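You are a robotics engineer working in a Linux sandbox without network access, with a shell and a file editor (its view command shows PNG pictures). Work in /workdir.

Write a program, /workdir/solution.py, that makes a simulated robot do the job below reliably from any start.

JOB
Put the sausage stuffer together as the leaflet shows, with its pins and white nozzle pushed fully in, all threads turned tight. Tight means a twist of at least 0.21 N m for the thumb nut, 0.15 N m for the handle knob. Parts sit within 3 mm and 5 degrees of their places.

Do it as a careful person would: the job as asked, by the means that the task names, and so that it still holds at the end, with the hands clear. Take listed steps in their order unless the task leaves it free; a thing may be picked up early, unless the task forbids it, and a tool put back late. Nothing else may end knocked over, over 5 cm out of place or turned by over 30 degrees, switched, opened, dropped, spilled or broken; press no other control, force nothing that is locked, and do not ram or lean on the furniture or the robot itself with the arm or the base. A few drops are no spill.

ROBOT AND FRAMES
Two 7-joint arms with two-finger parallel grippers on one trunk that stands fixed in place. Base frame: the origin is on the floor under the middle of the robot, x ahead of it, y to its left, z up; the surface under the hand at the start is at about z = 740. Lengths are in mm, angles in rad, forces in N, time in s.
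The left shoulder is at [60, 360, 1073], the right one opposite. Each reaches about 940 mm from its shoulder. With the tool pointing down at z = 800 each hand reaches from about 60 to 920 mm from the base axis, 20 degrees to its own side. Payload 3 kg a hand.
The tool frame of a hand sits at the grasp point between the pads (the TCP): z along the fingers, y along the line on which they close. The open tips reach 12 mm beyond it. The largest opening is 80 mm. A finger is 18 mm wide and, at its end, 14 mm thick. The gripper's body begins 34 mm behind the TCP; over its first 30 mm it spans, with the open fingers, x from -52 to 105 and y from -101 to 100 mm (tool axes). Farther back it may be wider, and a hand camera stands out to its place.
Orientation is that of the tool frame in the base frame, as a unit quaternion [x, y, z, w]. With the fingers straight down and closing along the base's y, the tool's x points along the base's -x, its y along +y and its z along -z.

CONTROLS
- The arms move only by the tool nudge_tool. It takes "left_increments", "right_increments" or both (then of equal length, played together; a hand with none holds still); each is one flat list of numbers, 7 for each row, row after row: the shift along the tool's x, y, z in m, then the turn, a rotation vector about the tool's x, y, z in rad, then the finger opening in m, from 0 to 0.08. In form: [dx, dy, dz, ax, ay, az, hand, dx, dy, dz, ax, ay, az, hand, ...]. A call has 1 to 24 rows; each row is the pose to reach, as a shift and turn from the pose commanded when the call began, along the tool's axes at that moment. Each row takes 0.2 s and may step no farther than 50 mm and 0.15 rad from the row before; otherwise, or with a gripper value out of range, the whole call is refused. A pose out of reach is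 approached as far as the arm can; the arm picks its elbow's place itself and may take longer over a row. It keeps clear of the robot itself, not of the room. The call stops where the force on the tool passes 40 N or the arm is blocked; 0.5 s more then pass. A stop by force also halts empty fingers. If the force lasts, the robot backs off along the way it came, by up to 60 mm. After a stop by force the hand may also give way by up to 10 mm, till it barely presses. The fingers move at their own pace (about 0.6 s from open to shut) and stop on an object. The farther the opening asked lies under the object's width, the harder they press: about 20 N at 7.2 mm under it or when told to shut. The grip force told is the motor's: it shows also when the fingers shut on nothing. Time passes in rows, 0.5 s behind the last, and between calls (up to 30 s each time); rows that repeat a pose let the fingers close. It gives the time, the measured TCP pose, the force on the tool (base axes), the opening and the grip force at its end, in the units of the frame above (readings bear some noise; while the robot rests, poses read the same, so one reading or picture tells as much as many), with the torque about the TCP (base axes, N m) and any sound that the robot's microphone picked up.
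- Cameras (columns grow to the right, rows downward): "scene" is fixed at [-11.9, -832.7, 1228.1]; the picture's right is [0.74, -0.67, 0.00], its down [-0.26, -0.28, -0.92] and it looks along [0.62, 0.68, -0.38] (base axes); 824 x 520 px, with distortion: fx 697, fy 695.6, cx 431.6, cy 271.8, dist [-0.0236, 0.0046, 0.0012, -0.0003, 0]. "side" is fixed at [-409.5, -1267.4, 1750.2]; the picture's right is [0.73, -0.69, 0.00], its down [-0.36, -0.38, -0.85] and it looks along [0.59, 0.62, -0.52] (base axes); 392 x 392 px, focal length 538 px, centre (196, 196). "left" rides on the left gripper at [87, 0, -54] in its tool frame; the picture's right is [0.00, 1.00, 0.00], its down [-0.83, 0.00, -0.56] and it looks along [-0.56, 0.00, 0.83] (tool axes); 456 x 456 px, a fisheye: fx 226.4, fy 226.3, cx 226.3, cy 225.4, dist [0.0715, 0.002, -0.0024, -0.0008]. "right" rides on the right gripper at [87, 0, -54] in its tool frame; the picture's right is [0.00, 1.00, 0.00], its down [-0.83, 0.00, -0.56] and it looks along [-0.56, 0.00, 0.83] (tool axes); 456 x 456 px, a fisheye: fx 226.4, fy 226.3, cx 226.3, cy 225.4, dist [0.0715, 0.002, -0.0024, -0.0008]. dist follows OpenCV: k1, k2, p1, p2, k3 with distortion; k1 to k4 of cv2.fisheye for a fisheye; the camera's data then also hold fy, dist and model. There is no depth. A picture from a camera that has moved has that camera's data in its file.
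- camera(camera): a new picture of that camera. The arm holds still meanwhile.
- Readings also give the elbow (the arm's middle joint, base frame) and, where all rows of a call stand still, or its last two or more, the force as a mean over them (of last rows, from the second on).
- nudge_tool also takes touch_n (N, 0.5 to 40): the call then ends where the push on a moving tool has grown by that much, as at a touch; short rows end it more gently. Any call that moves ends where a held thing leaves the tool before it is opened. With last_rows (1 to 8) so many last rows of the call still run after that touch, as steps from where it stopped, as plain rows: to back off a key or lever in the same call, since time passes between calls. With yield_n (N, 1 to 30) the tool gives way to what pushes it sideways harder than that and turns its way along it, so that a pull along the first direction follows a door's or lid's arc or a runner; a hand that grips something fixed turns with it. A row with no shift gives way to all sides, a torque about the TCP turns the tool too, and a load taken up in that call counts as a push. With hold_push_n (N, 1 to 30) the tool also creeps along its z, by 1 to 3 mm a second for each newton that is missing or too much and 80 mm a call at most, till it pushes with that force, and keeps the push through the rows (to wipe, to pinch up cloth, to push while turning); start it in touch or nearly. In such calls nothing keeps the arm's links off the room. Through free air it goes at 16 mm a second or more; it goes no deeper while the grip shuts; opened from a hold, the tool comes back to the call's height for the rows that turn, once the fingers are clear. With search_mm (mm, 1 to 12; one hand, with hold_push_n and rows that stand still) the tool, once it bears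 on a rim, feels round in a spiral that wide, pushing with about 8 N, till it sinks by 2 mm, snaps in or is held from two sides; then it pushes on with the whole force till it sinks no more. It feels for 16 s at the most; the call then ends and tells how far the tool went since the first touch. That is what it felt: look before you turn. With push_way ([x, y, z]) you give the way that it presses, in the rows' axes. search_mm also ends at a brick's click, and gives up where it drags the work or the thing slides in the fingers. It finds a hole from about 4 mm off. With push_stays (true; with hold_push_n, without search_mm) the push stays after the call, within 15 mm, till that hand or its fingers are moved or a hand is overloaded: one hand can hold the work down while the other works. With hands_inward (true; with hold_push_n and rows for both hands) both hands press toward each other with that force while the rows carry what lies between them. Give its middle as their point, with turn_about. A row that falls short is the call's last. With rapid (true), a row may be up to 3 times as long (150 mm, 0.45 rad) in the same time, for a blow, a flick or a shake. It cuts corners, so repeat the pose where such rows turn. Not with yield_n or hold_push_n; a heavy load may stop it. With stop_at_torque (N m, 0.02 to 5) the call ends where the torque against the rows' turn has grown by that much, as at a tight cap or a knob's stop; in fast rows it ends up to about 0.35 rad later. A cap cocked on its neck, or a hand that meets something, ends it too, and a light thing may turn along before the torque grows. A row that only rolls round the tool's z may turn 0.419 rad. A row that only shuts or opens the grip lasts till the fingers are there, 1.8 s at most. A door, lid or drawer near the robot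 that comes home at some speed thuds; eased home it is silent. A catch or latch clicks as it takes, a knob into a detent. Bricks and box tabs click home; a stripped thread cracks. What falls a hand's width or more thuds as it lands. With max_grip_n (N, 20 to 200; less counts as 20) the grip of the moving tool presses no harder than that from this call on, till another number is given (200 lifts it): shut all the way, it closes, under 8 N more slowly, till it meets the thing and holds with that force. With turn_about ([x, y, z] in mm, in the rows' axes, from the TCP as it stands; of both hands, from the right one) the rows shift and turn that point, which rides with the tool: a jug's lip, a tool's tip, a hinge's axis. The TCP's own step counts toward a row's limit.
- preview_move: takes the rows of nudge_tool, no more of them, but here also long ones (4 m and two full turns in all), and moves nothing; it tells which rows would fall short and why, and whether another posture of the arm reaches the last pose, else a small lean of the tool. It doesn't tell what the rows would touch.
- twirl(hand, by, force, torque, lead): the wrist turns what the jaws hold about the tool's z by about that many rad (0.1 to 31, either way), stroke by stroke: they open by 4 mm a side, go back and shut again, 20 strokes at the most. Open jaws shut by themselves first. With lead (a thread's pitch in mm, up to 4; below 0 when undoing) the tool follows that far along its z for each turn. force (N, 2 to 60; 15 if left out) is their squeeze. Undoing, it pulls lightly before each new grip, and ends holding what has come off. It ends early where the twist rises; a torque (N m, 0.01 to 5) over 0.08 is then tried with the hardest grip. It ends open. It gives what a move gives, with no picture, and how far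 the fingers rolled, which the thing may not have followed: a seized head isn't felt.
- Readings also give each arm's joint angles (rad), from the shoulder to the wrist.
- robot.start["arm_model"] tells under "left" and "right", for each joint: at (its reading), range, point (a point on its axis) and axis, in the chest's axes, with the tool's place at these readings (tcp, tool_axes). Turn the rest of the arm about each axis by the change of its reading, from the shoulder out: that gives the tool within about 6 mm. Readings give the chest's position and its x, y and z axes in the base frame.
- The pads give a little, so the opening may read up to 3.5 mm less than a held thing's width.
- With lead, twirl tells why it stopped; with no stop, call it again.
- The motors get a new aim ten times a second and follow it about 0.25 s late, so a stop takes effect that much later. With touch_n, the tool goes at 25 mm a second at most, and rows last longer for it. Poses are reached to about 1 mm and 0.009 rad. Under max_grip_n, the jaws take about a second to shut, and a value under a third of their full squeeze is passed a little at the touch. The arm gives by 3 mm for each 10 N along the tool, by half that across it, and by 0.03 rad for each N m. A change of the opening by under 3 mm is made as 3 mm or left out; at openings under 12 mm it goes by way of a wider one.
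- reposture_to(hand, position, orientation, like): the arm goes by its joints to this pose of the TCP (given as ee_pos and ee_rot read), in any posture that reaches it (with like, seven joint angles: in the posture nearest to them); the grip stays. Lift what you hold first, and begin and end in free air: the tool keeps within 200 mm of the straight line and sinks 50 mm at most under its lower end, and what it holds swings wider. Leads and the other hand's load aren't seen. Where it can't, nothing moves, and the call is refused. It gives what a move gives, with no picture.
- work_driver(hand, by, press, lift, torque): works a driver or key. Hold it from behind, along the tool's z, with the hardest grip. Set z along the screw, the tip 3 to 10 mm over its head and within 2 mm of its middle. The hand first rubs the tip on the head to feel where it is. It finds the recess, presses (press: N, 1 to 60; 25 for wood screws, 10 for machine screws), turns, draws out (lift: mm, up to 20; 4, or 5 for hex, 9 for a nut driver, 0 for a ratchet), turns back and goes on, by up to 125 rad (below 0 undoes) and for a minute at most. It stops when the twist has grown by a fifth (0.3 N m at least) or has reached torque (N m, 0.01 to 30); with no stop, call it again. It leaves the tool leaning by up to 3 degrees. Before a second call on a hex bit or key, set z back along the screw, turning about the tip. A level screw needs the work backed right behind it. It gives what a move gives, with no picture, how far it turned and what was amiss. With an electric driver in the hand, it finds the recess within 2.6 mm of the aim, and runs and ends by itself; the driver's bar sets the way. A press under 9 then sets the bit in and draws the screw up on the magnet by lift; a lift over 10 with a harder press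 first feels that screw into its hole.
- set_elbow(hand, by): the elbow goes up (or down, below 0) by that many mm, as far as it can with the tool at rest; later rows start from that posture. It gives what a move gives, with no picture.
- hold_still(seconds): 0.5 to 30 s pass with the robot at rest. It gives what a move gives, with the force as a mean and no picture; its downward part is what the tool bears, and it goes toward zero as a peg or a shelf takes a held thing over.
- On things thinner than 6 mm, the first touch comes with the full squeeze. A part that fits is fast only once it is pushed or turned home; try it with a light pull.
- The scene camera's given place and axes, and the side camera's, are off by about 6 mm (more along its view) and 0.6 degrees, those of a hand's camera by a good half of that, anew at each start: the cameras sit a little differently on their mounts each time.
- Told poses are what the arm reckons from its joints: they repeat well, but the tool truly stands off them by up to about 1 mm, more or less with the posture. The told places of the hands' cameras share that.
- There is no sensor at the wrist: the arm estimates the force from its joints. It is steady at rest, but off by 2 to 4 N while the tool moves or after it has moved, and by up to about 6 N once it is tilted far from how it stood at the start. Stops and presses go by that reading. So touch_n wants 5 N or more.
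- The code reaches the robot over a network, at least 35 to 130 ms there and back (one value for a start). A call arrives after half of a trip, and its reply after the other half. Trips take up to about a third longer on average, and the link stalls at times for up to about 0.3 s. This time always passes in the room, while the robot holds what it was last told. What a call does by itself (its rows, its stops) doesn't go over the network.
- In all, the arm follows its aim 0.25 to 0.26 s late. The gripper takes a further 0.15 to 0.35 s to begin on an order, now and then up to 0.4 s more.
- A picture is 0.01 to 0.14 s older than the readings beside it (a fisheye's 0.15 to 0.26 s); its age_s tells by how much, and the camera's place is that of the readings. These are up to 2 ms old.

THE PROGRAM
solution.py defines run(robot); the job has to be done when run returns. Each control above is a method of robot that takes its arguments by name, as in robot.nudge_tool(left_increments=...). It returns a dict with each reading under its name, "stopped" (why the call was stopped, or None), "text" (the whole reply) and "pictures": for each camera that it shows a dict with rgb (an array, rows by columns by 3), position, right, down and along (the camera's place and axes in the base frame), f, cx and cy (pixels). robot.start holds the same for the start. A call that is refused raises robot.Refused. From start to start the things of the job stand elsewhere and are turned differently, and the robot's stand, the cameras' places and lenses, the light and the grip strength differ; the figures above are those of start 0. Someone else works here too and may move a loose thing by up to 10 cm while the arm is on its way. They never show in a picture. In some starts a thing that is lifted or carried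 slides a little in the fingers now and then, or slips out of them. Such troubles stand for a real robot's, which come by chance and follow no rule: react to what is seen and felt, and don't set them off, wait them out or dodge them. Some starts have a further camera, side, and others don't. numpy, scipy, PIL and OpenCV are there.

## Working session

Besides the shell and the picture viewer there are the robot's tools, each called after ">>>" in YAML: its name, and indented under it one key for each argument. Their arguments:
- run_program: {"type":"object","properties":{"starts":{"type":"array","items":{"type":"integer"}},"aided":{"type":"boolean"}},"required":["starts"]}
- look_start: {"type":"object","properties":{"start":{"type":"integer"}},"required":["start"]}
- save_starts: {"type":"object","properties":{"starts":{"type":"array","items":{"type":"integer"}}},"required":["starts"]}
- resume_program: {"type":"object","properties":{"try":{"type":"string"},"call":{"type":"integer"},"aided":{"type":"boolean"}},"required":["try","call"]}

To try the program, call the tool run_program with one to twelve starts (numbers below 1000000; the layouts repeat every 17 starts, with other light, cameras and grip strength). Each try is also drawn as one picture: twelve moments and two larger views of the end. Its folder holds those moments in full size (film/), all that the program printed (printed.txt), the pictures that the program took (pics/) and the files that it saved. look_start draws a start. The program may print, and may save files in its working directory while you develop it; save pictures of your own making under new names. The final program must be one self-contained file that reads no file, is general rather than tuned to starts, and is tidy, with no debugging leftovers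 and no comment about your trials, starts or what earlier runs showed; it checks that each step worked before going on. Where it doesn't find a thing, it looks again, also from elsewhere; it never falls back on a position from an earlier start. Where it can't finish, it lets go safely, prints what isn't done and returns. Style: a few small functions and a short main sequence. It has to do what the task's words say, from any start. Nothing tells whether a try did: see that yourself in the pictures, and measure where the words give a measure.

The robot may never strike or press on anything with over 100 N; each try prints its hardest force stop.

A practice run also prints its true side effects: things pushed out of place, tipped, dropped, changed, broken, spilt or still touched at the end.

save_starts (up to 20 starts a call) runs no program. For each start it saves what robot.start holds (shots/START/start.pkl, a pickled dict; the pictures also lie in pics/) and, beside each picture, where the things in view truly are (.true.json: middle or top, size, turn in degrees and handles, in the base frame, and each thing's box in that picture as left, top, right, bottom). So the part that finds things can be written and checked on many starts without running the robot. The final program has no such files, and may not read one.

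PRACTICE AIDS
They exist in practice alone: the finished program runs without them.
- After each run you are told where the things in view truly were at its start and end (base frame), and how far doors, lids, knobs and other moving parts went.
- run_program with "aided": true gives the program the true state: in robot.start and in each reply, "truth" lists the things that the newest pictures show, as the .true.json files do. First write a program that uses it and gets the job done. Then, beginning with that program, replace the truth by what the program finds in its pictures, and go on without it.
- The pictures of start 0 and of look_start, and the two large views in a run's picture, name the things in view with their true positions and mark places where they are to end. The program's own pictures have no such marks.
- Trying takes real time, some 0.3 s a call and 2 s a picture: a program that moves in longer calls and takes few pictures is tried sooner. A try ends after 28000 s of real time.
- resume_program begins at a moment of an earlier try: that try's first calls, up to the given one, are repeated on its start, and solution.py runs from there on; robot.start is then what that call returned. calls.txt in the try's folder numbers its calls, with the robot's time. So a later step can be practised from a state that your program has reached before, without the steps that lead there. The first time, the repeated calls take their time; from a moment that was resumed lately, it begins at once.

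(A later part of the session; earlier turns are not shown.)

>>> run_program:
  starts: [26,27,28,29,30,31,32,34,35,36,37,38]
  aided: true

```text
start 26: the program ran to its end; ended at 1217 s after 798 calls; force stops 0; side effects: none; picture: runs/058_start26/film.png
truly, at the start (base frame, mm): stuffer base middle [780.0, -136.0, 768.0], turned -78.0 degrees; column middle [801.0, 179.0, 834.0], turned -91.0 degrees; lock pin middle [615.0, 112.0, 748.0], turned -52.0 degrees; column middle [800.0, 124.0, 834.0], turned -91.0 degrees; lock pin middle [633.0, -46.0, 748.0], turned 104.0 degrees; stuffer barrel middle [889.0, -522.0, 797.0], turned -45.0 degrees; wide nozzle middle [730.0, 132.0, 770.0], turned -73.0 degrees; plunger middle [586.0, -464.0, 850.0], turned -107.0 degrees; barrel cover middle [716.0, -449.0, 754.0], turned -76.0 degrees; cross bar middle [532.0, 71.0, 746.0], turned 100.0 degrees; plunger handle middle [890.0, 225.0, 748.0], turned 65.0 degrees; narrow nozzle middle [799.0, 71.0, 827.0], turned -91.0 degrees; thumb nut middle [530.0, -200.0, 751.0], turned -161.0 degrees; thumb nut middle [654.0, -340.0, 751.0], turned 147.0 degrees; handle knob middle [695.0, -557.0, 752.0], turned -8.0 degrees; parts holder middle [763.0, 129.0, 767.0], turned -91.0 degrees
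truly, at the end (base frame, mm): stuffer base middle [781.0, -136.0, 768.0], turned -78.0 degrees; column middle [767.0, -49.0, 844.0], turned -78.0 degrees; lock pin middle [756.0, -51.0, 780.0], turned -78.0 degrees; column middle [802.0, -221.0, 844.0], turned -78.0 degrees; lock pin middle [791.0, -223.0, 780.0], turned -78.0 degrees; stuffer barrel middle [771.0, -138.0, 813.0], turned -78.0 degrees; wide nozzle middle [684.0, -156.0, 778.0], turned 98.0 degrees; plunger middle [785.0, -135.0, 870.0], turned 41.0 degrees; barrel cover middle [785.0, -135.0, 878.0], turned 26.0 degrees; cross bar middle [784.0, -135.0, 912.0], turned -79.0 degrees; plunger handle middle [828.0, 279.0, 748.0], turned 61.0 degrees; narrow nozzle middle [846.0, -190.0, 813.0], turned -140.0 degrees; thumb nut middle [530.0, -200.0, 751.0], turned -161.0 degrees; thumb nut middle [45.0, -212.0, 59.0], turned -73.0 degrees; handle knob middle [695.0, -557.0, 752.0], turned -8.0 degrees; parts holder middle [762.0, 129.0, 767.0], turned -91.0 degrees
Setback: the right arm stopped: stopped in row 7 (right hand): the held thing left the tool; the commanded pose is now the measured one
Setback: the right arm stopped: stopped in row 5 (right hand): the held thing left the tool; the commanded pose is now the measured one
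Setback: cannot find the nut
Setback: cannot find the nut
Setback: cannot find the nut
Setback: cannot find the nut

start 27: the program ran to its end; ended at 2371 s after 1203 calls; force stops 0; side effects: none; picture: runs/058_start27/film.png
truly, at the start (base frame, mm): stuffer base middle [664.0, -31.0, 768.0], turned 56.0 degrees; column middle [752.0, 317.0, 834.0], turned -78.0 degrees; lock pin middle [480.0, 135.0, 748.0], turned 10.0 degrees; column middle [763.0, 264.0, 834.0], turned -78.0 degrees; lock pin middle [438.0, 60.0, 748.0], turned -94.0 degrees; stuffer barrel middle [726.0, -277.0, 797.0], turned 79.0 degrees; wide nozzle middle [693.0, 256.0, 770.0], turned -59.0 degrees; plunger middle [549.0, -415.0, 850.0], turned -116.0 degrees; barrel cover middle [540.0, -262.0, 754.0], turned 8.0 degrees; cross bar middle [583.0, 253.0, 746.0], turned -90.0 degrees; plunger handle middle [503.0, 306.0, 748.0], turned -90.0 degrees; narrow nozzle middle [774.0, 212.0, 827.0], turned -78.0 degrees; thumb nut middle [486.0, -146.0, 751.0], turned 0.0 degrees; thumb nut middle [418.0, -152.0, 751.0], turned 62.0 degrees; handle knob middle [829.0, -360.0, 752.0], turned -170.0 degrees; parts holder middle [726.0, 261.0, 767.0], turned -78.0 degrees
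truly, at the end (base frame, mm): stuffer base middle [604.0, -31.0, 768.0], turned 55.0 degrees; column middle [652.0, 43.0, 844.0], turned -126.0 degrees; lock pin middle [661.0, 36.0, 780.0], turned 53.0 degrees; column middle [550.0, -101.0, 844.0], turned -126.0 degrees; lock pin middle [559.0, -108.0, 780.0], turned 55.0 degrees; stuffer barrel middle [612.0, -37.0, 813.0], turned 54.0 degrees; wide nozzle middle [685.0, -90.0, 777.0], turned -139.0 degrees; plunger middle [600.0, -29.0, 870.0], turned 23.0 degrees; barrel cover middle [600.0, -29.0, 878.0], turned -172.0 degrees; cross bar middle [601.0, -29.0, 912.0], turned -125.0 degrees; plunger handle middle [600.0, -28.0, 958.0], turned -125.0 degrees; narrow nozzle middle [598.0, 53.0, 813.0], turned -107.0 degrees; thumb nut middle [652.0, 43.0, 929.0], turned 20.0 degrees; thumb nut middle [550.0, -101.0, 929.0], turned 103.0 degrees; handle knob middle [600.0, -29.0, 978.0], turned -17.0 degrees
Setback: the pin does not go in
Setback: the pin does not go in
Setback: the right arm stopped: stopped in row 5 (right hand): the held thing left the tool; the commanded pose is now the measured one
The stuffer is put together.

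start 28: the program ran to its end; ended at 1876 s after 873 calls; force stops 0; side effects: none; picture: runs/058_start28/film.png
truly, at the start (base frame, mm): stuffer base middle [743.0, -62.0, 768.0], turned -82.0 degrees; column middle [822.0, 279.0, 834.0], turned -106.0 degrees; lock pin middle [498.0, 21.0, 748.0], turned 134.0 degrees; column middle [807.0, 226.0, 834.0], turned -106.0 degrees; lock pin middle [580.0, -119.0, 748.0], turned 162.0 degrees; stuffer barrel middle [784.0, -356.0, 797.0], turned 26.0 degrees; wide nozzle middle [742.0, 253.0, 770.0], turned -88.0 degrees; plunger middle [761.0, -535.0, 850.0], turned 9.0 degrees; barrel cover middle [538.0, -223.0, 754.0], turned -90.0 degrees; cross bar middle [599.0, 245.0, 746.0], turned -79.0 degrees; plunger handle middle [590.0, 67.0, 748.0], turned 40.0 degrees; narrow nozzle middle [792.0, 175.0, 827.0], turned -106.0 degrees; thumb nut middle [505.0, -95.0, 751.0], turned -110.0 degrees; thumb nut middle [581.0, -17.0, 751.0], turned -78.0 degrees; handle knob middle [530.0, -380.0, 752.0], turned -8.0 degrees; parts holder middle [772.0, 241.0, 767.0], turned -106.0 degrees
truly, at the end (base frame, mm): stuffer base middle [721.0, -40.0, 768.0], turned -82.0 degrees; column middle [738.0, -126.0, 844.0], turned -82.0 degrees; lock pin middle [726.0, -128.0, 780.0], turned -81.0 degrees; column middle [712.0, 48.0, 844.0], turned -82.0 degrees; lock pin middle [700.0, 47.0, 780.0], turned -83.0 degrees; stuffer barrel middle [711.0, -41.0, 813.0], turned -82.0 degrees; wide nozzle middle [622.0, -53.0, 777.0], turned 85.0 degrees; plunger middle [725.0, -39.0, 870.0], turned 16.0 degrees; barrel cover middle [725.0, -39.0, 878.0], turned 22.0 degrees; cross bar middle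 [725.0, -39.0, 912.0], turned -82.0 degrees; plunger handle middle [725.0, -39.0, 958.0], turned 98.0 degrees; narrow nozzle middle [783.0, -97.0, 813.0], turned 172.0 degrees; thumb nut middle [712.0, 48.0, 929.0], turned -93.0 degrees; thumb nut middle [738.0, -126.0, 929.0], turned -114.0 degrees; handle knob middle [725.0, -39.0, 978.0], turned -9.0 degrees
Setback: the right arm stopped: stopped in row 5 (right hand): the held thing left the tool; the commanded pose is now the measured one
Setback: the right arm stopped: stopped in row 5 (right hand): the held thing left the tool; the commanded pose is now the measured one
The stuffer is put together.

start 29: the program ran to its end; ended at 941 s after 647 calls; force stops 0; side effects: none; picture: runs/058_start29/film.png
truly, at the start (base frame, mm): stuffer base middle [701.0, -156.0, 768.0], turned -90.0 degrees; column middle [711.0, 137.0, 834.0], turned -83.0 degrees; lock pin middle [476.0, -256.0, 748.0], turned -109.0 degrees; column middle [718.0, 82.0, 834.0], turned -83.0 degrees; lock pin middle [465.0, -4.0, 748.0], turned -72.0 degrees; stuffer barrel middle [708.0, -432.0, 797.0], turned 109.0 degrees; wide nozzle middle [648.0, 81.0, 770.0], turned -65.0 degrees; plunger middle [705.0, -595.0, 850.0], turned -30.0 degrees; barrel cover middle [524.0, -376.0, 754.0], turned -81.0 degrees; cross bar middle [514.0, 139.0, 746.0], turned -126.0 degrees; plunger handle middle [652.0, 261.0, 748.0], turned -76.0 degrees; narrow nozzle middle [724.0, 30.0, 827.0], turned -83.0 degrees; thumb nut middle [518.0, -99.0, 751.0], turned -80.0 degrees; thumb nut middle [534.0, -187.0, 751.0], turned -88.0 degrees; handle knob middle [429.0, -364.0, 752.0], turned -108.0 degrees; parts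 holder middle [680.0, 83.0, 767.0], turned -83.0 degrees
truly, at the end (base frame, mm): stuffer base middle [702.0, -178.0, 768.0], turned -91.0 degrees; column middle [708.0, -90.0, 844.0], turned -91.0 degrees; lock pin middle [693.0, -266.0, 780.0], turned -91.0 degrees; column middle [704.0, -266.0, 844.0], turned -91.0 degrees; lock pin middle [696.0, -90.0, 780.0], turned -91.0 degrees; stuffer barrel middle [821.0, -521.0, 779.0], turned 53.0 degrees; wide nozzle middle [647.0, 81.0, 770.0], turned -62.0 degrees; plunger middle [704.0, -596.0, 850.0], turned -30.0 degrees; barrel cover middle [524.0, -376.0, 754.0], turned -81.0 degrees; cross bar middle [514.0, 139.0, 746.0], turned -126.0 degrees; plunger handle middle [652.0, 261.0, 748.0], turned -76.0 degrees; narrow nozzle middle [755.0, -245.0, 813.0], turned -119.0 degrees; thumb nut middle [518.0, -99.0, 751.0], turned -80.0 degrees; thumb nut middle [534.0, -187.0, 751.0], turned -88.0 degrees; handle knob middle [429.0, -364.0, 752.0], turned -108.0 degrees; parts holder middle [679.0, 82.0, 767.0], turned -82.0 degrees
Setback: the right arm stopped: stopped in row 5 (right hand): the held thing left the tool; the commanded pose is now the measured one
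Setback: cannot find the barrel
Setback: the left arm stopped: stopped in row 7 (left hand): the arm was blocked (forearm on something outside); the commanded pose is now the measured one
Setback: cannot find the barrel
Setback: cannot find the barrel
Setback: cannot find the barrel

start 30: the program ran to its end; ended at 768 s after 477 calls; force stops 0; side effects: none; picture: runs/058_start30/film.png
truly, at the start (base frame, mm): stuffer base middle [683.0, -142.0, 768.0], turned -89.0 degrees; column middle [758.0, 180.0, 834.0], turned -113.0 degrees; lock pin middle [473.0, -99.0, 748.0], turned 133.0 degrees; column middle [737.0, 130.0, 834.0], turned -113.0 degrees; lock pin middle [493.0, -303.0, 748.0], turned -171.0 degrees; stuffer barrel middle [698.0, -351.0, 797.0], turned -79.0 degrees; wide nozzle middle [675.0, 164.0, 770.0], turned -95.0 degrees; plunger middle [613.0, -477.0, 850.0], turned 9.0 degrees; barrel cover middle [452.0, -422.0, 754.0], turned -145.0 degrees; cross bar middle [569.0, 112.0, 746.0], turned 93.0 degrees; plunger handle middle [462.0, 134.0, 748.0], turned 144.0 degrees; narrow nozzle middle [716.0, 81.0, 827.0], turned -113.0 degrees; thumb nut middle [546.0, -203.0, 751.0], turned -73.0 degrees; thumb nut middle [620.0, -560.0, 751.0], turned 135.0 degrees; handle knob middle [873.0, -363.0, 752.0], turned -78.0 degrees; parts holder middle [704.0, 149.0, 767.0], turned -113.0 degrees
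truly, at the end (base frame, mm): stuffer base middle [683.0, -142.0, 768.0], turned -89.0 degrees; column middle [758.0, 180.0, 834.0], turned -113.0 degrees; lock pin middle [473.0, -99.0, 748.0], turned 133.0 degrees; column middle [737.0, 130.0, 834.0], turned -113.0 degrees; lock pin middle [493.0, -303.0, 748.0], turned -171.0 degrees; stuffer barrel middle [698.0, -351.0, 797.0], turned -79.0 degrees; wide nozzle middle [675.0, 164.0, 770.0], turned -95.0 degrees; plunger middle [613.0, -477.0, 850.0], turned 9.0 degrees; barrel cover middle [452.0, -422.0, 754.0], turned -145.0 degrees; cross bar middle [569.0, 112.0, 746.0], turned 93.0 degrees; plunger handle middle [462.0, 134.0, 748.0], turned 144.0 degrees; narrow nozzle middle [716.0, 81.0, 827.0], turned -113.0 degrees; thumb nut middle [546.0, -203.0, 751.0], turned -73.0 degrees; thumb nut middle [620.0, -560.0, 751.0], turned 135.0 degrees; handle knob middle [873.0, -363.0, 752.0], turned -78.0 degrees; parts holder middle [704.0, 149.0, 767.0], turned -113.0 degrees
Setback: cannot find the barrel, nut
Setback: cannot find the barrel, nut
Setback: cannot find the barrel, nut, nut
Setback: cannot find the barrel, nut, nut
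Setback: cannot find the barrel, nut, nut
Setback: cannot find the barrel, nut, nut

start 31: the program ran to its end; ended at 1937 s after 994 calls; force stops 0; side effects: none; picture: runs/058_start31/film.png
truly, at the start (base frame, mm): stuffer base middle [771.0, -207.0, 768.0], turned 5.0 degrees; column middle [793.0, 223.0, 834.0], turned -52.0 degrees; lock pin middle [498.0, -203.0, 748.0], turned 157.0 degrees; column middle [827.0, 180.0, 834.0], turned -52.0 degrees; lock pin middle [589.0, -279.0, 748.0], turned -86.0 degrees; stuffer barrel middle [762.0, -384.0, 797.0], turned 78.0 degrees; wide nozzle middle [767.0, 143.0, 770.0], turned -34.0 degrees; plunger middle [723.0, -604.0, 850.0], turned -39.0 degrees; barrel cover middle [583.0, -405.0, 754.0], turned -27.0 degrees; cross bar middle [607.0, 132.0, 746.0], turned -107.0 degrees; plunger handle middle [719.0, 19.0, 748.0], turned 0.0 degrees; narrow nozzle middle [859.0, 138.0, 827.0], turned -52.0 degrees; thumb nut middle [596.0, -84.0, 751.0], turned 16.0 degrees; thumb nut middle [520.0, -22.0, 751.0], turned -2.0 degrees; handle knob middle [741.0, -490.0, 752.0], turned -10.0 degrees; parts holder middle [794.0, 161.0, 767.0], turned -52.0 degrees
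truly, at the end (base frame, mm): stuffer base middle [740.0, -207.0, 768.0], turned 5.0 degrees; column middle [652.0, -210.0, 844.0], turned 4.0 degrees; lock pin middle [828.0, -207.0, 780.0], turned 4.0 degrees; column middle [827.0, -196.0, 844.0], turned -177.0 degrees; lock pin middle [653.0, -222.0, 780.0], turned 4.0 degrees; stuffer barrel middle [741.0, -217.0, 813.0], turned 5.0 degrees; wide nozzle middle [747.0, -307.0, 777.0], turned 10.0 degrees; plunger middle [740.0, -204.0, 870.0], turned -7.0 degrees; barrel cover middle [739.0, -203.0, 878.0], turned -37.0 degrees; cross bar middle [739.0, -203.0, 912.0], turned 5.0 degrees; plunger handle middle [739.0, -203.0, 958.0], turned 2.0 degrees; narrow nozzle middle [801.0, -147.0, 813.0], turned -144.0 degrees; thumb nut middle [652.0, -210.0, 929.0], turned -10.0 degrees; thumb nut middle [827.0, -196.0, 929.0], turned -54.0 degrees; handle knob middle [740.0, -204.0, 985.0], turned -48.0 degrees; leaflet middle [1053.0, -64.0, 873.0], turned -94.0 degrees
Setback: the left arm stopped: it cannot get there
Setback: the left arm stopped: it cannot get there
Setback: the left arm stopped: it cannot get there
Setback: the left arm stopped: it cannot get there
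Setback: the left arm stopped: it cannot get there
Setback: the left arm stopped: it cannot get there

start 32: the program ran to its end; ended at 1653 s after 744 calls; force stops 0; side effects: none; picture: runs/058_start32/film.png
truly, at the start (base frame, mm): stuffer base middle [713.0, -54.0, 768.0], turned -105.0 degrees; column middle [770.0, 275.0, 834.0], turned -95.0 degrees; lock pin middle [472.0, 87.0, 748.0], turned 5.0 degrees; column middle [765.0, 220.0, 834.0], turned -95.0 degrees; lock pin middle [491.0, -75.0, 748.0], turned -17.0 degrees; stuffer barrel middle [703.0, -301.0, 797.0], turned -92.0 degrees; wide nozzle middle [696.0, 234.0, 770.0], turned -77.0 degrees; plunger middle [624.0, -425.0, 850.0], turned 64.0 degrees; barrel cover middle [520.0, -263.0, 754.0], turned 22.0 degrees; cross bar middle [589.0, 235.0, 746.0], turned -103.0 degrees; plunger handle middle [500.0, 265.0, 748.0], turned -75.0 degrees; narrow nozzle middle [760.0, 167.0, 827.0], turned -95.0 degrees; thumb nut middle [482.0, -144.0, 751.0], turned 41.0 degrees; thumb nut middle [491.0, -10.0, 751.0], turned 80.0 degrees; handle knob middle [809.0, -396.0, 752.0], turned 97.0 degrees; parts holder middle [728.0, 229.0, 767.0], turned -95.0 degrees
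truly, at the end (base frame, mm): stuffer base middle [713.0, -54.0, 768.0], turned -105.0 degrees; column middle [695.0, -141.0, 844.0], turned -105.0 degrees; lock pin middle [729.0, 33.0, 780.0], turned -106.0 degrees; column middle [740.0, 30.0, 844.0], turned -105.0 degrees; lock pin middle [684.0, -138.0, 780.0], turned -103.0 degrees; stuffer barrel middle [704.0, -52.0, 813.0], turned -105.0 degrees; wide nozzle middle [617.0, -30.0, 777.0], turned -92.0 degrees; plunger middle [717.0, -56.0, 870.0], turned -52.0 degrees; barrel cover middle [717.0, -55.0, 878.0], turned 113.0 degrees; cross bar middle [718.0, -56.0, 912.0], turned -105.0 degrees; plunger handle middle [717.0, -55.0, 958.0], turned -104.0 degrees; narrow nozzle middle [749.0, -132.0, 813.0], turned 180.0 degrees; thumb nut middle [740.0, 30.0, 929.0], turned 29.0 degrees; thumb nut middle [695.0, -141.0, 929.0], turned 123.0 degrees; handle knob middle [717.0, -56.0, 978.0], turned -19.0 degrees
Setback: the barrel is no longer where it was
The stuffer is put together.

start 34: the program ran to its end; ended at 1914 s after 899 calls; force stops 0; side effects: none; picture: runs/058_start34/film.png
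truly, at the start (base frame, mm): stuffer base middle [636.0, -150.0, 768.0], turned -90.0 degrees; column middle [728.0, 148.0, 834.0], turned -109.0 degrees; lock pin middle [516.0, -224.0, 748.0], turned -177.0 degrees; column middle [710.0, 96.0, 834.0], turned -109.0 degrees; lock pin middle [435.0, -8.0, 748.0], turned 150.0 degrees; stuffer barrel middle [634.0, -367.0, 797.0], turned 118.0 degrees; wide nozzle middle [646.0, 126.0, 770.0], turned -91.0 degrees; plunger middle [551.0, -572.0, 850.0], turned -177.0 degrees; barrel cover middle [476.0, -403.0, 754.0], turned -132.0 degrees; cross bar middle [583.0, 258.0, 746.0], turned 7.0 degrees; plunger handle middle [465.0, 115.0, 748.0], turned 150.0 degrees; narrow nozzle middle [692.0, 46.0, 827.0], turned -109.0 degrees; thumb nut middle [497.0, -21.0, 751.0], turned -103.0 degrees; thumb nut middle [759.0, -83.0, 751.0], turned -55.0 degrees; handle knob middle [473.0, -93.0, 752.0], turned 7.0 degrees; parts holder middle [676.0, 113.0, 767.0], turned -109.0 degrees
truly, at the end (base frame, mm): stuffer base middle [636.0, -150.0, 768.0], turned -90.0 degrees; column middle [640.0, -238.0, 844.0], turned -90.0 degrees; lock pin middle [629.0, -62.0, 780.0], turned -89.0 degrees; column middle [640.0, -62.0, 844.0], turned -90.0 degrees; lock pin middle [629.0, -238.0, 780.0], turned -91.0 degrees; stuffer barrel middle [626.0, -150.0, 813.0], turned -90.0 degrees; wide nozzle middle [537.0, -151.0, 778.0], turned 86.0 degrees; plunger middle [641.0, -150.0, 870.0], turned 51.0 degrees; barrel cover middle [641.0, -150.0, 878.0], turned -27.0 degrees; cross bar middle [641.0, -150.0, 912.0], turned -90.0 degrees; plunger handle middle [642.0, -149.0, 958.0], turned 90.0 degrees; narrow nozzle middle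 [690.0, -216.0, 813.0], turned -150.0 degrees; thumb nut middle [640.0, -62.0, 929.0], turned -139.0 degrees; thumb nut middle [640.0, -238.0, 929.0], turned -53.0 degrees; handle knob middle [641.0, -150.0, 978.0], turned 172.0 degrees
Setback: the right arm stopped: stopped in row 5 (right hand): the held thing left the tool; the commanded pose is now the measured one
Setback: the left arm stopped: stopped in row 13 (left hand): the held thing left the tool; the commanded pose is now the measured one
The stuffer is put together.

start 35: the program ran to its end; ended at 1914 s after 875 calls; force stops 0; side effects: none; picture: runs/058_start35/film.png
truly, at the start (base frame, mm): stuffer base middle [672.0, -140.0, 768.0], turned -88.0 degrees; column middle [717.0, 186.0, 834.0], turned -62.0 degrees; lock pin middle [783.0, -255.0, 748.0], turned -177.0 degrees; column middle [742.0, 137.0, 834.0], turned -62.0 degrees; lock pin middle [520.0, -208.0, 748.0], turned -161.0 degrees; stuffer barrel middle [785.0, -389.0, 797.0], turned 152.0 degrees; wide nozzle middle [677.0, 112.0, 770.0], turned -44.0 degrees; plunger middle [774.0, -552.0, 850.0], turned -82.0 degrees; barrel cover middle [625.0, -469.0, 754.0], turned -129.0 degrees; cross bar middle [580.0, 130.0, 746.0], turned -90.0 degrees; plunger handle middle [511.0, 185.0, 748.0], turned -112.0 degrees; narrow nozzle middle [767.0, 90.0, 827.0], turned -62.0 degrees; thumb nut middle [469.0, 60.0, 751.0], turned 55.0 degrees; thumb nut middle [550.0, -277.0, 751.0], turned 175.0 degrees; handle knob middle [483.0, -311.0, 752.0], turned 136.0 degrees; leaflet middle [940.0, -73.0, 873.0], turned -96.0 degrees
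truly, at the end (base frame, mm): stuffer base middle [641.0, -141.0, 768.0], turned -88.0 degrees; column middle [648.0, -229.0, 844.0], turned -89.0 degrees; lock pin middle [630.0, -54.0, 780.0], turned -89.0 degrees; column middle [642.0, -53.0, 844.0], turned -89.0 degrees; lock pin middle [636.0, -230.0, 780.0], turned -87.0 degrees; stuffer barrel middle [631.0, -142.0, 813.0], turned -88.0 degrees; wide nozzle middle [541.0, -145.0, 777.0], turned 79.0 degrees; plunger middle [645.0, -141.0, 870.0], turned -101.0 degrees; barrel cover middle [645.0, -141.0, 878.0], turned -51.0 degrees; cross bar middle [645.0, -141.0, 912.0], turned -87.0 degrees; plunger handle middle [646.0, -142.0, 958.0], turned -87.0 degrees; narrow nozzle middle [697.0, -206.0, 813.0], turned -103.0 degrees; thumb nut middle [642.0, -53.0, 929.0], turned 38.0 degrees; thumb nut middle [648.0, -229.0, 929.0], turned -87.0 degrees; handle knob middle [645.0, -141.0, 978.0], turned 131.0 degrees
The stuffer is put together.

start 36: the program ran to its end; ended at 2202 s after 960 calls; force stops 2, the hardest at 40 N; side effects: none; picture: runs/058_start36/film.png
truly, at the start (base frame, mm): stuffer base middle [626.0, -168.0, 768.0], turned 125.0 degrees; column middle [715.0, 171.0, 834.0], turned -126.0 degrees; lock pin middle [436.0, -143.0, 748.0], turned 122.0 degrees; column middle [683.0, 126.0, 834.0], turned -126.0 degrees; lock pin middle [443.0, -287.0, 748.0], turned -96.0 degrees; stuffer barrel middle [468.0, -535.0, 797.0], turned 155.0 degrees; wide nozzle middle [631.0, 173.0, 770.0], turned -108.0 degrees; plunger middle [645.0, -419.0, 850.0], turned -77.0 degrees; barrel cover middle [429.0, -363.0, 754.0], turned -90.0 degrees; cross bar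 middle [454.0, 139.0, 746.0], turned -77.0 degrees; plunger handle middle [375.0, 102.0, 748.0], turned -99.0 degrees; narrow nozzle middle [652.0, 83.0, 827.0], turned -126.0 degrees; thumb nut middle [394.0, -16.0, 751.0], turned 4.0 degrees; thumb nut middle [376.0, -245.0, 751.0], turned 106.0 degrees; handle knob middle [631.0, -605.0, 752.0], turned 139.0 degrees; parts holder middle [656.0, 152.0, 767.0], turned -126.0 degrees
truly, at the end (base frame, mm): stuffer base middle [555.0, -111.0, 768.0], turned 123.0 degrees; column middle [601.0, -187.0, 844.0], turned -56.0 degrees; lock pin middle [610.0, -181.0, 780.0], turned 122.0 degrees; column middle [503.0, -40.0, 844.0], turned 123.0 degrees; lock pin middle [513.0, -33.0, 780.0], turned 125.0 degrees; stuffer barrel middle [563.0, -106.0, 813.0], turned 123.0 degrees; wide nozzle middle [639.0, -57.0, 777.0], turned -70.0 degrees; plunger middle [551.0, -114.0, 870.0], turned 150.0 degrees; barrel cover middle [551.0, -114.0, 878.0], turned -86.0 degrees; cross bar middle [551.0, -113.0, 912.0], turned -57.0 degrees; plunger handle middle [551.0, -114.0, 958.0], turned -57.0 degrees; narrow nozzle middle [473.0, -86.0, 813.0], turned -116.0 degrees; thumb nut middle [600.0, -187.0, 929.0], turned 123.0 degrees; thumb nut middle [503.0, -40.0, 929.0], turned 69.0 degrees; handle knob middle [551.0, -114.0, 978.0], turned 87.0 degrees
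The stuffer is put together.

start 37: the program ran to its end; ended at 1662 s after 835 calls; force stops 2, the hardest at 40 N; side effects: none; picture: runs/058_start37/film.png
truly, at the start (base frame, mm): stuffer base middle [679.0, -23.0, 768.0], turned -175.0 degrees; column middle [767.0, 331.0, 834.0], turned -86.0 degrees; lock pin middle [660.0, 144.0, 748.0], turned -111.0 degrees; column middle [770.0, 277.0, 834.0], turned -86.0 degrees; lock pin middle [508.0, -87.0, 748.0], turned -176.0 degrees; stuffer barrel middle [734.0, -260.0, 797.0], turned 140.0 degrees; wide nozzle middle [700.0, 279.0, 770.0], turned -68.0 degrees; plunger middle [633.0, -487.0, 850.0], turned -130.0 degrees; barrel cover middle [569.0, -200.0, 754.0], turned 64.0 degrees; cross bar middle [560.0, 303.0, 746.0], turned 105.0 degrees; plunger handle middle [462.0, 80.0, 748.0], turned -110.0 degrees; narrow nozzle middle [774.0, 224.0, 827.0], turned -86.0 degrees; thumb nut middle [418.0, -334.0, 751.0], turned -104.0 degrees; thumb nut middle [505.0, -312.0, 751.0], turned 120.0 degrees; handle knob middle [473.0, -255.0, 752.0], turned -11.0 degrees; leaflet middle [928.0, -48.0, 873.0], turned -90.0 degrees
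truly, at the end (base frame, mm): stuffer base middle [650.0, -26.0, 768.0], turned -176.0 degrees; column middle [563.0, -37.0, 844.0], turned -176.0 degrees; lock pin middle [562.0, -25.0, 780.0], turned -175.0 degrees; column middle [738.0, -23.0, 844.0], turned -177.0 degrees; lock pin middle [737.0, -11.0, 780.0], turned -176.0 degrees; stuffer barrel middle [649.0, -16.0, 813.0], turned -176.0 degrees; wide nozzle middle [642.0, 74.0, 778.0], turned -155.0 degrees; plunger middle [651.0, -30.0, 870.0], turned -86.0 degrees; barrel cover middle [650.0, -30.0, 878.0], turned -169.0 degrees; cross bar middle [650.0, -30.0, 912.0], turned 5.0 degrees; plunger handle middle [651.0, -30.0, 958.0], turned -177.0 degrees; narrow nozzle middle [588.0, -84.0, 813.0], turned -115.0 degrees; thumb nut middle [563.0, -37.0, 929.0], turned -22.0 degrees; thumb nut middle [738.0, -23.0, 929.0], turned 126.0 degrees; handle knob middle [651.0, -30.0, 985.0], turned -62.0 degrees; leaflet middle [928.0, -48.0, 873.0], turned -90.0 degrees
Setback: the left arm stopped: stopped in row 10 (left hand): the held thing left the tool; the commanded pose is now the measured one
Setback: the left arm stopped: it cannot get there
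Setback: the right arm stopped: stopped in row 4 (left hand): the force on the tool passed its limit at 40 N (the readings are from after the stop); the commanded pose is now the measured one
Setback: the left arm stopped: it cannot get there
Setback: the right arm stopped: stopped in row 4 (right hand): the force on the tool passed its limit at 40 N (the readings are from after the stop); the commanded pose is now the measured one
Setback: the left arm stopped: it cannot get there

start 38: the program ran to its end; ended at 1759 s after 827 calls; force stops 1, the hardest at 40 N; side effects: none; picture: runs/058_start38/film.png
truly, at the start (base frame, mm): stuffer base middle [552.0, -14.0, 768.0], turned -171.0 degrees; column middle [686.0, 276.0, 834.0], turned -102.0 degrees; lock pin middle [431.0, 132.0, 748.0], turned -62.0 degrees; column middle [675.0, 222.0, 834.0], turned -102.0 degrees; lock pin middle [580.0, 116.0, 748.0], turned 85.0 degrees; stuffer barrel middle [575.0, -247.0, 797.0], turned 8.0 degrees; wide nozzle middle [608.0, 244.0, 770.0], turned -83.0 degrees; plunger middle [667.0, -421.0, 850.0], turned -65.0 degrees; barrel cover middle [431.0, -297.0, 754.0], turned 171.0 degrees; cross bar middle [521.0, 269.0, 746.0], turned 87.0 degrees; plunger handle middle [430.0, 226.0, 748.0], turned 43.0 degrees; narrow nozzle middle [664.0, 170.0, 827.0], turned -102.0 degrees; thumb nut middle [419.0, -196.0, 751.0], turned -114.0 degrees; thumb nut middle [359.0, -189.0, 751.0], turned -90.0 degrees; handle knob middle [579.0, -420.0, 752.0], turned 156.0 degrees; leaflet middle [858.0, -119.0, 873.0], turned -98.0 degrees
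truly, at the end (base frame, mm): stuffer base middle [552.0, -14.0, 768.0], turned -171.0 degrees; column middle [465.0, -31.0, 844.0], turned -172.0 degrees; lock pin middle [637.0, 8.0, 780.0], turned -171.0 degrees; column middle [639.0, -4.0, 844.0], turned 8.0 degrees; lock pin middle [464.0, -18.0, 780.0], turned -172.0 degrees; stuffer barrel middle [550.0, -3.0, 813.0], turned -170.0 degrees; wide nozzle middle [535.0, 85.0, 778.0], turned -73.0 degrees; plunger middle [553.0, -17.0, 870.0], turned -28.0 degrees; barrel cover middle [553.0, -17.0, 878.0], turned -90.0 degrees; cross bar middle [553.0, -18.0, 912.0], turned -171.0 degrees; plunger handle middle [552.0, -17.0, 958.0], turned 6.0 degrees; narrow nozzle middle [495.0, -77.0, 813.0], turned -126.0 degrees; thumb nut middle [465.0, -31.0, 929.0], turned -138.0 degrees; thumb nut middle [639.0, -4.0, 929.0], turned -61.0 degrees; handle knob middle [553.0, -17.0, 985.0], turned 122.0 degrees; leaflet middle [858.0, -119.0, 873.0], turned -98.0 degrees
Setback: the pin has slid too far in the fingers
Setback: no free way for the left arm
Setback: the left arm stopped: it cannot get there
Setback: the left arm stopped: it cannot get there
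Setback: the right arm stopped: stopped in row 3 (right hand): the force on the tool passed its limit at 40 N (the readings are from after the stop); the commanded pose is now the measured one
Setback: the left arm stopped: it cannot get there
```

```bash
cd /workdir; for k in 26 27 28 29 34 37; do echo "== $k"; grep -B5 -A5 "Setback.*left the tool" runs/058_start$k/log.txt | grep -E "PLAN|take|search|Setback|held  *\[|SLID" | sed 's/  */ /g; s/; the commanded.*//; s/the right arm stopped: stopped in//' | cut -c1-170; done; grep -h "SLID" runs/058*/log.txt | grep -v "/39[0-9] \|/40[0-9] \|/38[0-9] " | sed 's/  */ /g; s/\] \[[^]]*\]/]/' | cut -c1-130
```

```text
== 26
397 take True width 31.6
398 >>> Setback:  row 7 (right hand): the held thing left the tool
429 search bar True [538.6 63.2 740.0] up 1.00 agr 0.76/1043 col 0.61 true-est [ 0.0 -0.0 0.0] yaw 98.0 tilt 0
429 PLAN bar SEAT right from [538.0 63.0] grip 0 cost 9 t 701/773
477 take True width 30.6
478 >>> Setback:  row 5 (right hand): the held thing left the tool
508 search nut False [0.0 0.0 0.0] up 1.00 agr 0.00/0 col 0.36 true-est [ 45.0 -212.0 48.0] yaw -73.0 tilt 51
534 search nut False [0.0 0.0 0.0] up 1.00 agr 0.00/0 col 0.42 true-est [ 45.0 -212.0 48.0] yaw -73.0 tilt 51
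561 search nut False [0.0 0.0 0.0] up 1.00 agr 0.00/0 col 0.38 true-est [ 45.0 -212.0 48.0] yaw -73.0 tilt 51
== 27
777 take None width 0.0
777 >>> Setback:  row 5 (right hand): the held thing left the tool
808 search cover True [ 540.1 -265.8 740.0] up 1.00 agr 0.71/939 col 0.72 true-est [-1.0 1.0 0.0] yaw 13.0 tilt 0
808 PLAN cover SEAT right from [ 540.0 -266.0] grip 2 cost 3 t 1178/1198
== 28
376 take None width 0.0
376 >>> Setback:  row 5 (right hand): the held thing left the tool
407 search cover True [ 536.8 -224.5 740.0] up 1.00 agr 0.78/990 col 0.74 true-est [0.0 2.0 0.0] yaw -90.0 tilt 0
407 PLAN cover SEAT right from [ 537.0 -224.0] grip 0 cost 3 t 653/741
418 take None width 0.0
418 >>> Setback:  row 5 (right hand): the held thing left the tool
449 search cover True [ 536.4 -223.6 740.0] up 1.00 agr 0.76/989 col 0.75 true-est [1.0 1.0 0.0] yaw -90.0 tilt 0
449 PLAN cover SEAT right from [ 537.0 -224.0] grip 0 cost 3 t 714/785
== 29
277 take True width 4.0
278 >>> Setback:  row 5 (right hand): the held thing left the tool
308 search barrel False [0.0 0.0 0.0] up 1.00 agr 0.00/0 col 0.28 true-est [ 821.0 -506.0 722.0] yaw 53.0 tilt 90
334 search barrel False [0.0 0.0 0.0] up 1.00 agr 0.00/0 col 0.27 true-est [ 821.0 -506.0 722.0] yaw 53.0 tilt 90
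360 search barrel False [0.0 0.0 0.0] up 1.00 agr 0.00/0 col 0.23 true-est [ 821.0 -506.0 722.0] yaw 53.0 tilt 90
360 >>> Setback: cannot find the barrel
== 34
472 take True width 31.6
473 >>> Setback:  row 5 (right hand): the held thing left the tool
504 search bar True [576.5 250.8 740.0] up 1.00 agr 0.73/857 col 0.71 true-est [0.0 0.0 0.0] yaw 16.0 tilt 0
504 PLAN bar SEAT right from [577.0 251.0] grip 0 cost 10 t 780/819
625 take True width 30.7
626 >>> Setback: the left arm stopped: stopped in row 13 (left hand): the held thing left the tool
656 search nut True [528.4 255.4 740.0] up 1.00 agr 0.71/223 col 0.59 true-est [-0.0 1.0 0.0] yaw -29.0 tilt 0
656 PLAN nut SEAT right from [529.0 255.0] grip 0 cost 5 t 1169/1287
== 37
427 take True width 31.7
428 >>> Setback: the left arm stopped: stopped in row 10 (left hand): the held thing left the tool
458 search bar True [616.1 193.3 740.0] up 1.00 agr 0.81/930 col 0.68 true-est [-0.0 1.0 0.0] yaw 134.0 tilt 0
458 PLAN bar SEAT right from [617.0 193.0] grip 0 cost 11 t 714/742
235 held SLID [-0.6 0.1 0.0 -0.0 0.0 -0.0] agr 0.52/132 col 0.84 true-est [-2.0 -1.0 1.0] yaw -79.0 tilt 23
338 held SLID [-1.3 1.9 0.7 0.2 5.2 0.0] agr 0.68/542 col 0.65 true-est [1.0 1.0 1.0] yaw 42.0 tilt 14
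282 held SLID [ 0.0 0.2 11.1 -0.0 0.0 -0.0] agr 0.54/96 col 0.61 true-est [ 3.0 -2.0 -3.0] yaw 54.0 tilt 41
450 held SLID [ 0.3 0.7 -0.0 -0.0 7.9 0.0] agr 0.58/137 col 0.69 true-est [-2.0 1.0 4.0] yaw 55.0 tilt 24
353 held SLID [-1.0 -1.5 0.1 0.2 8.5 0.1] agr 0.68/524 col 0.47 true-est [ 0.0 -0.0 1.0] yaw 59.0 tilt 7
83 held SLID [ 5.9 0.4 -0.1 0.1 -0.5 -0.0] agr 0.74/411 col 0.63 true-est [ 1.0 -0.0 -3.0] yaw -119.0 tilt 0
234 held SLID [-1.2 0.5 -0.9 -0.0 0.0 -0.0] agr 0.56/113 col 0.84 true-est [-1.0 -1.0 -1.0] yaw -91.0 tilt 0
238 held SLID [ 3.3 -0.5 -1.5 0.0 8.0 -0.0] agr 0.60/141 col 0.35 true-est [ 4.0 0.0 -1.0] yaw -88.0 tilt 5
244 held SLID [-0.6 0.3 1.0 -0.0 0.1 0.0] agr 0.52/131 col 0.25 true-est [3.0 0.0 0.0] yaw -88.0 tilt 3
201 held SLID [ 2.6 0.8 18.4 -0.0 24.0 -0.0] agr 0.59/149 col 0.00 true-est [ 2.0 -10.0 26.0] yaw -171.0 tilt 23
270 held SLID [-0.3 0.7 0.2 -0.0 16.0 -0.0] agr 0.61/133 col 0.24 true-est [-1.0 -4.0 5.0] yaw -171.0 tilt 24
320 held SLID [-0.8 0.5 -1.5 -0.0 0.0 0.0] agr 0.45/108 col 0.28 true-est [-2.0 2.0 -1.0] yaw -171.0 tilt 24
365 held SLID [-0.9 -0.8 -2.1 1.4 0.1 1.7] agr 0.54/810 col 0.36 true-est [ 2.0 -2.0 -2.0] yaw -171.0 tilt 0
```

```bash
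cd /workdir && for kind in bar cover barrel plunger; do echo "== $kind"; for k in 26 27 28 29 31 32 34 35 36 37 38; do echo -n "$k: "; awk -v K="$kind" '/PLAN/{on=($3==K); if(on) printf "| %s g%s ",$4=="SEAT"?"S":"t",$(NF-4)} on&&/take/{printf "w%s ",$NF} on&&/  held/{printf "t%s ",$NF} on&&/Setback/{printf "DROP "} END{print ""}' runs/058_start$k/log.txt; done; done; grep -o "grip[^,]*N\|gripper_force.*" runs/058_start26/printed.txt | head -3; sed -n 395,399p runs/058_start26/calls.txt; sed -n 475,479p runs/058_start26/calls.txt
```

```text
== bar
26: | S g0 w31.6 DROP | S g0 w31.6 t0 t0 t0 t0 
27: | S g0 w31.8 t0 t1 t0 t0 
28: | t g1 w31.9 t0 | S g0 w31.7 t0 t0 t0 t0 
29: 
31: | S g0 w31.6 t0 t0 t0 t0 
32: | S g0 w31.9 t0 t0 t0 t0 t1 t8 
34: | S g0 w31.6 DROP | S g0 w31.6 t0 t0 t0 t0 
35: | t g1 w32.0 t0 | S g0 w32.0 t2 t0 t0 t0 
36: | S g0 w31.8 t0 t0 t0 t0 
37: | S g0 w31.7 DROP | S g0 w31.7 t0 t0 t0 t0 
38: | S g0 w31.6 t0 t0 t0 t0 
== cover
26: | S g0 w28.6 t50 t0 t0 t0 
27: | S g2 w0.0 DROP | S g2 w28.6 t53 t1 t1 t1 
28: | S g0 w0.0 DROP | S g0 w0.0 DROP | S g0 w28.6 t50 t1 t1 t1 
29: 
31: | S g0 w28.6 t50 t1 t0 t0 
32: | S g0 w29.0 t50 t1 t0 t0 
34: | S g0 w28.7 t51 t0 t0 t0 
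35: | S g0 w28.8 t50 t0 t0 t0 
36: | S g0 w29.1 t50 t0 t0 t0 
37: | S g0 w29.1 t50 t0 t0 t1 
38: | S g0 w28.8 t50 t0 t0 t0 
== barrel
26: | S g2 w4.1 t15 t0 t0 
27: | t g3 w4.1 t1 | S g9 w4.1 t1 t0 t0 
28: | S g12 w3.8 t0 t0 t0 
29: | S g0 w4.0 DROP DROP DROP DROP DROP DROP 
31: | t g15 w3.6 t0 | S g3 w3.9 t0 t0 t0 
32: | S g0 w30.4 DROP | S g12 w3.8 t0 t0 t0 
34: | t g9 w3.8 t0 | S g6 w3.8 t1 t0 t0 
35: | t g9 w4.0 t0 | S g6 w4.0 t0 t0 t0 
36: | S g3 w3.9 t1 t0 t0 
37: | S g0 w3.8 t1 t0 t0 
38: | S g3 w4.0 t0 t0 t1 
== plunger
26: | S g1 w13.8 t14 t1 t1 
27: | S g0 w13.9 t0 t0 t0 
28: | S g1 w13.7 t12 t7 t0 
29: 
31: | S g0 w13.7 t1 t0 t0 
32: | S g0 w13.9 t0 t0 t0 
34: | S g0 w13.6 t0 t0 t0 
35: | S g0 w13.6 t0 t0 t0 
36: | S g0 w13.8 t0 t0 t1 
37: | S g0 w13.8 t0 t0 t1 
38: | S g0 w13.6 t1 t0 t0 
395 656.1 s nudge_tool
396 657.9 s nudge_tool
397 659.5 s nudge_tool
398 661.8 s nudge_tool
399 663.0 s nudge_tool
475 778.4 s nudge_tool
476 780.2 s nudge_tool
477 781.8 s nudge_tool
478 783.7 s nudge_tool
479 784.9 s nudge_tool
```

```bash
cd /workdir && for k in 26 27 28 31 32 34 35 36 37 38; do awk -v K=cover -v k=$k '/PLAN/{on=($3==K)} on&&/locate/{l=$0} on&&/feel/&&!d{f=$0} on&&/take/{print k,l,f,$0}' runs/058_start$k/log.txt | sed 's/  */ /g; s/locate cover//; s/agr[^t]*true-est/e/; s/yaw.*tilt 0//' ; done; python - <<'E'
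import cv2,numpy as np,glob
fs=sorted(glob.glob('/workdir/runs/058_start28/o*heldcover.jpg'))[:1]+sorted(glob.glob('/workdir/runs/058_start28/o*loccover.jpg'))[1:2]
cv2.imwrite('/workdir/v/a.jpg',np.hstack([cv2.imread(f) for f in fs]))
E
```

```text
26 360  [ 0.5 -0.3 0.0 -0.4] e [1.0 0.0 0.0]  362 feel left 0.2 free F [ 0.7 -0.9 -4.1] 364 take True width 28.6
27 773  [ 0.4 -1.5 0.0 -0.2] e [-1.0 1.0 0.0]  775 feel left -0.2 free F [-1.1 -1.8 2.3] 777 take None width 0.0
27 815  [ 0.5 -1.0 0.0 -0.2] e [-2.0 0.0 0.0]  817 feel left -0.9 free F [-2.9 -2.0 -0.9] 819 take True width 28.6
28 372  [-0.4 -0.6 0.0 0.0] e [-1.0 0.0 0.0]  374 feel left 0.7 free F [-4.6 -0.1 0.9] 376 take None width 0.0
28 414  [-0.6 -0.5 0.0 0.8] e [-1.0 1.0 0.0]  416 feel left 0.1 free F [-1.4 -0.9 0.0] 418 take None width 0.0
28 456  [-0.4 -0.6 0.0 1.0] e [-1.0 1.0 0.0]  458 feel left 0.3 free F [-2.7 -0.3 1.3] 460 take True width 28.6
31 453  [ 0.8 0.8 0.0 -0.0] e [-2.0 -1.0 0.0]  455 feel left 0.1 free F [-1.3 0.2 -0.2] 457 take True width 28.6
32 351  [0.2 0.3 0.0 0.0] e [ 0.0 -1.0 0.0]  353 feel left 0.3 free F [-0.7 1.0 0.6] 355 take True width 29.0
34 430  [ 0.2 0.1 0.0 -0.1] e [-1.0 -0.0 0.0]  432 feel left 0.8 free F [0.9 1.4 0.6] 434 take True width 28.7
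35 479  [0.2 0.4 0.0 0.5] e [1.0 1.0 0.0]  481 feel left 0.5 free F [2.4 0.3 1.2] 483 take True width 28.8
36 530  [ 0.0 0.1 0.0 -0.5] e [-0.0 0.0 0.0]  532 feel left 0.0 free F [-3.0 -1.8 1.2] 534 take True width 29.1
37 389  [0.4 0.2 0.0 0.0] e [-0.0 -0.0 0.0]  391 feel left -0.6 free F [2.2 1.3 3.3] 393 take True width 29.1
38 447  [ 0.4 0.6 0.0 -0.1] e [0.0 0.0 0.0]  449 feel left 0.2 free F [ 0.8 -1.8 2.8] 451 take True width 28.8
```

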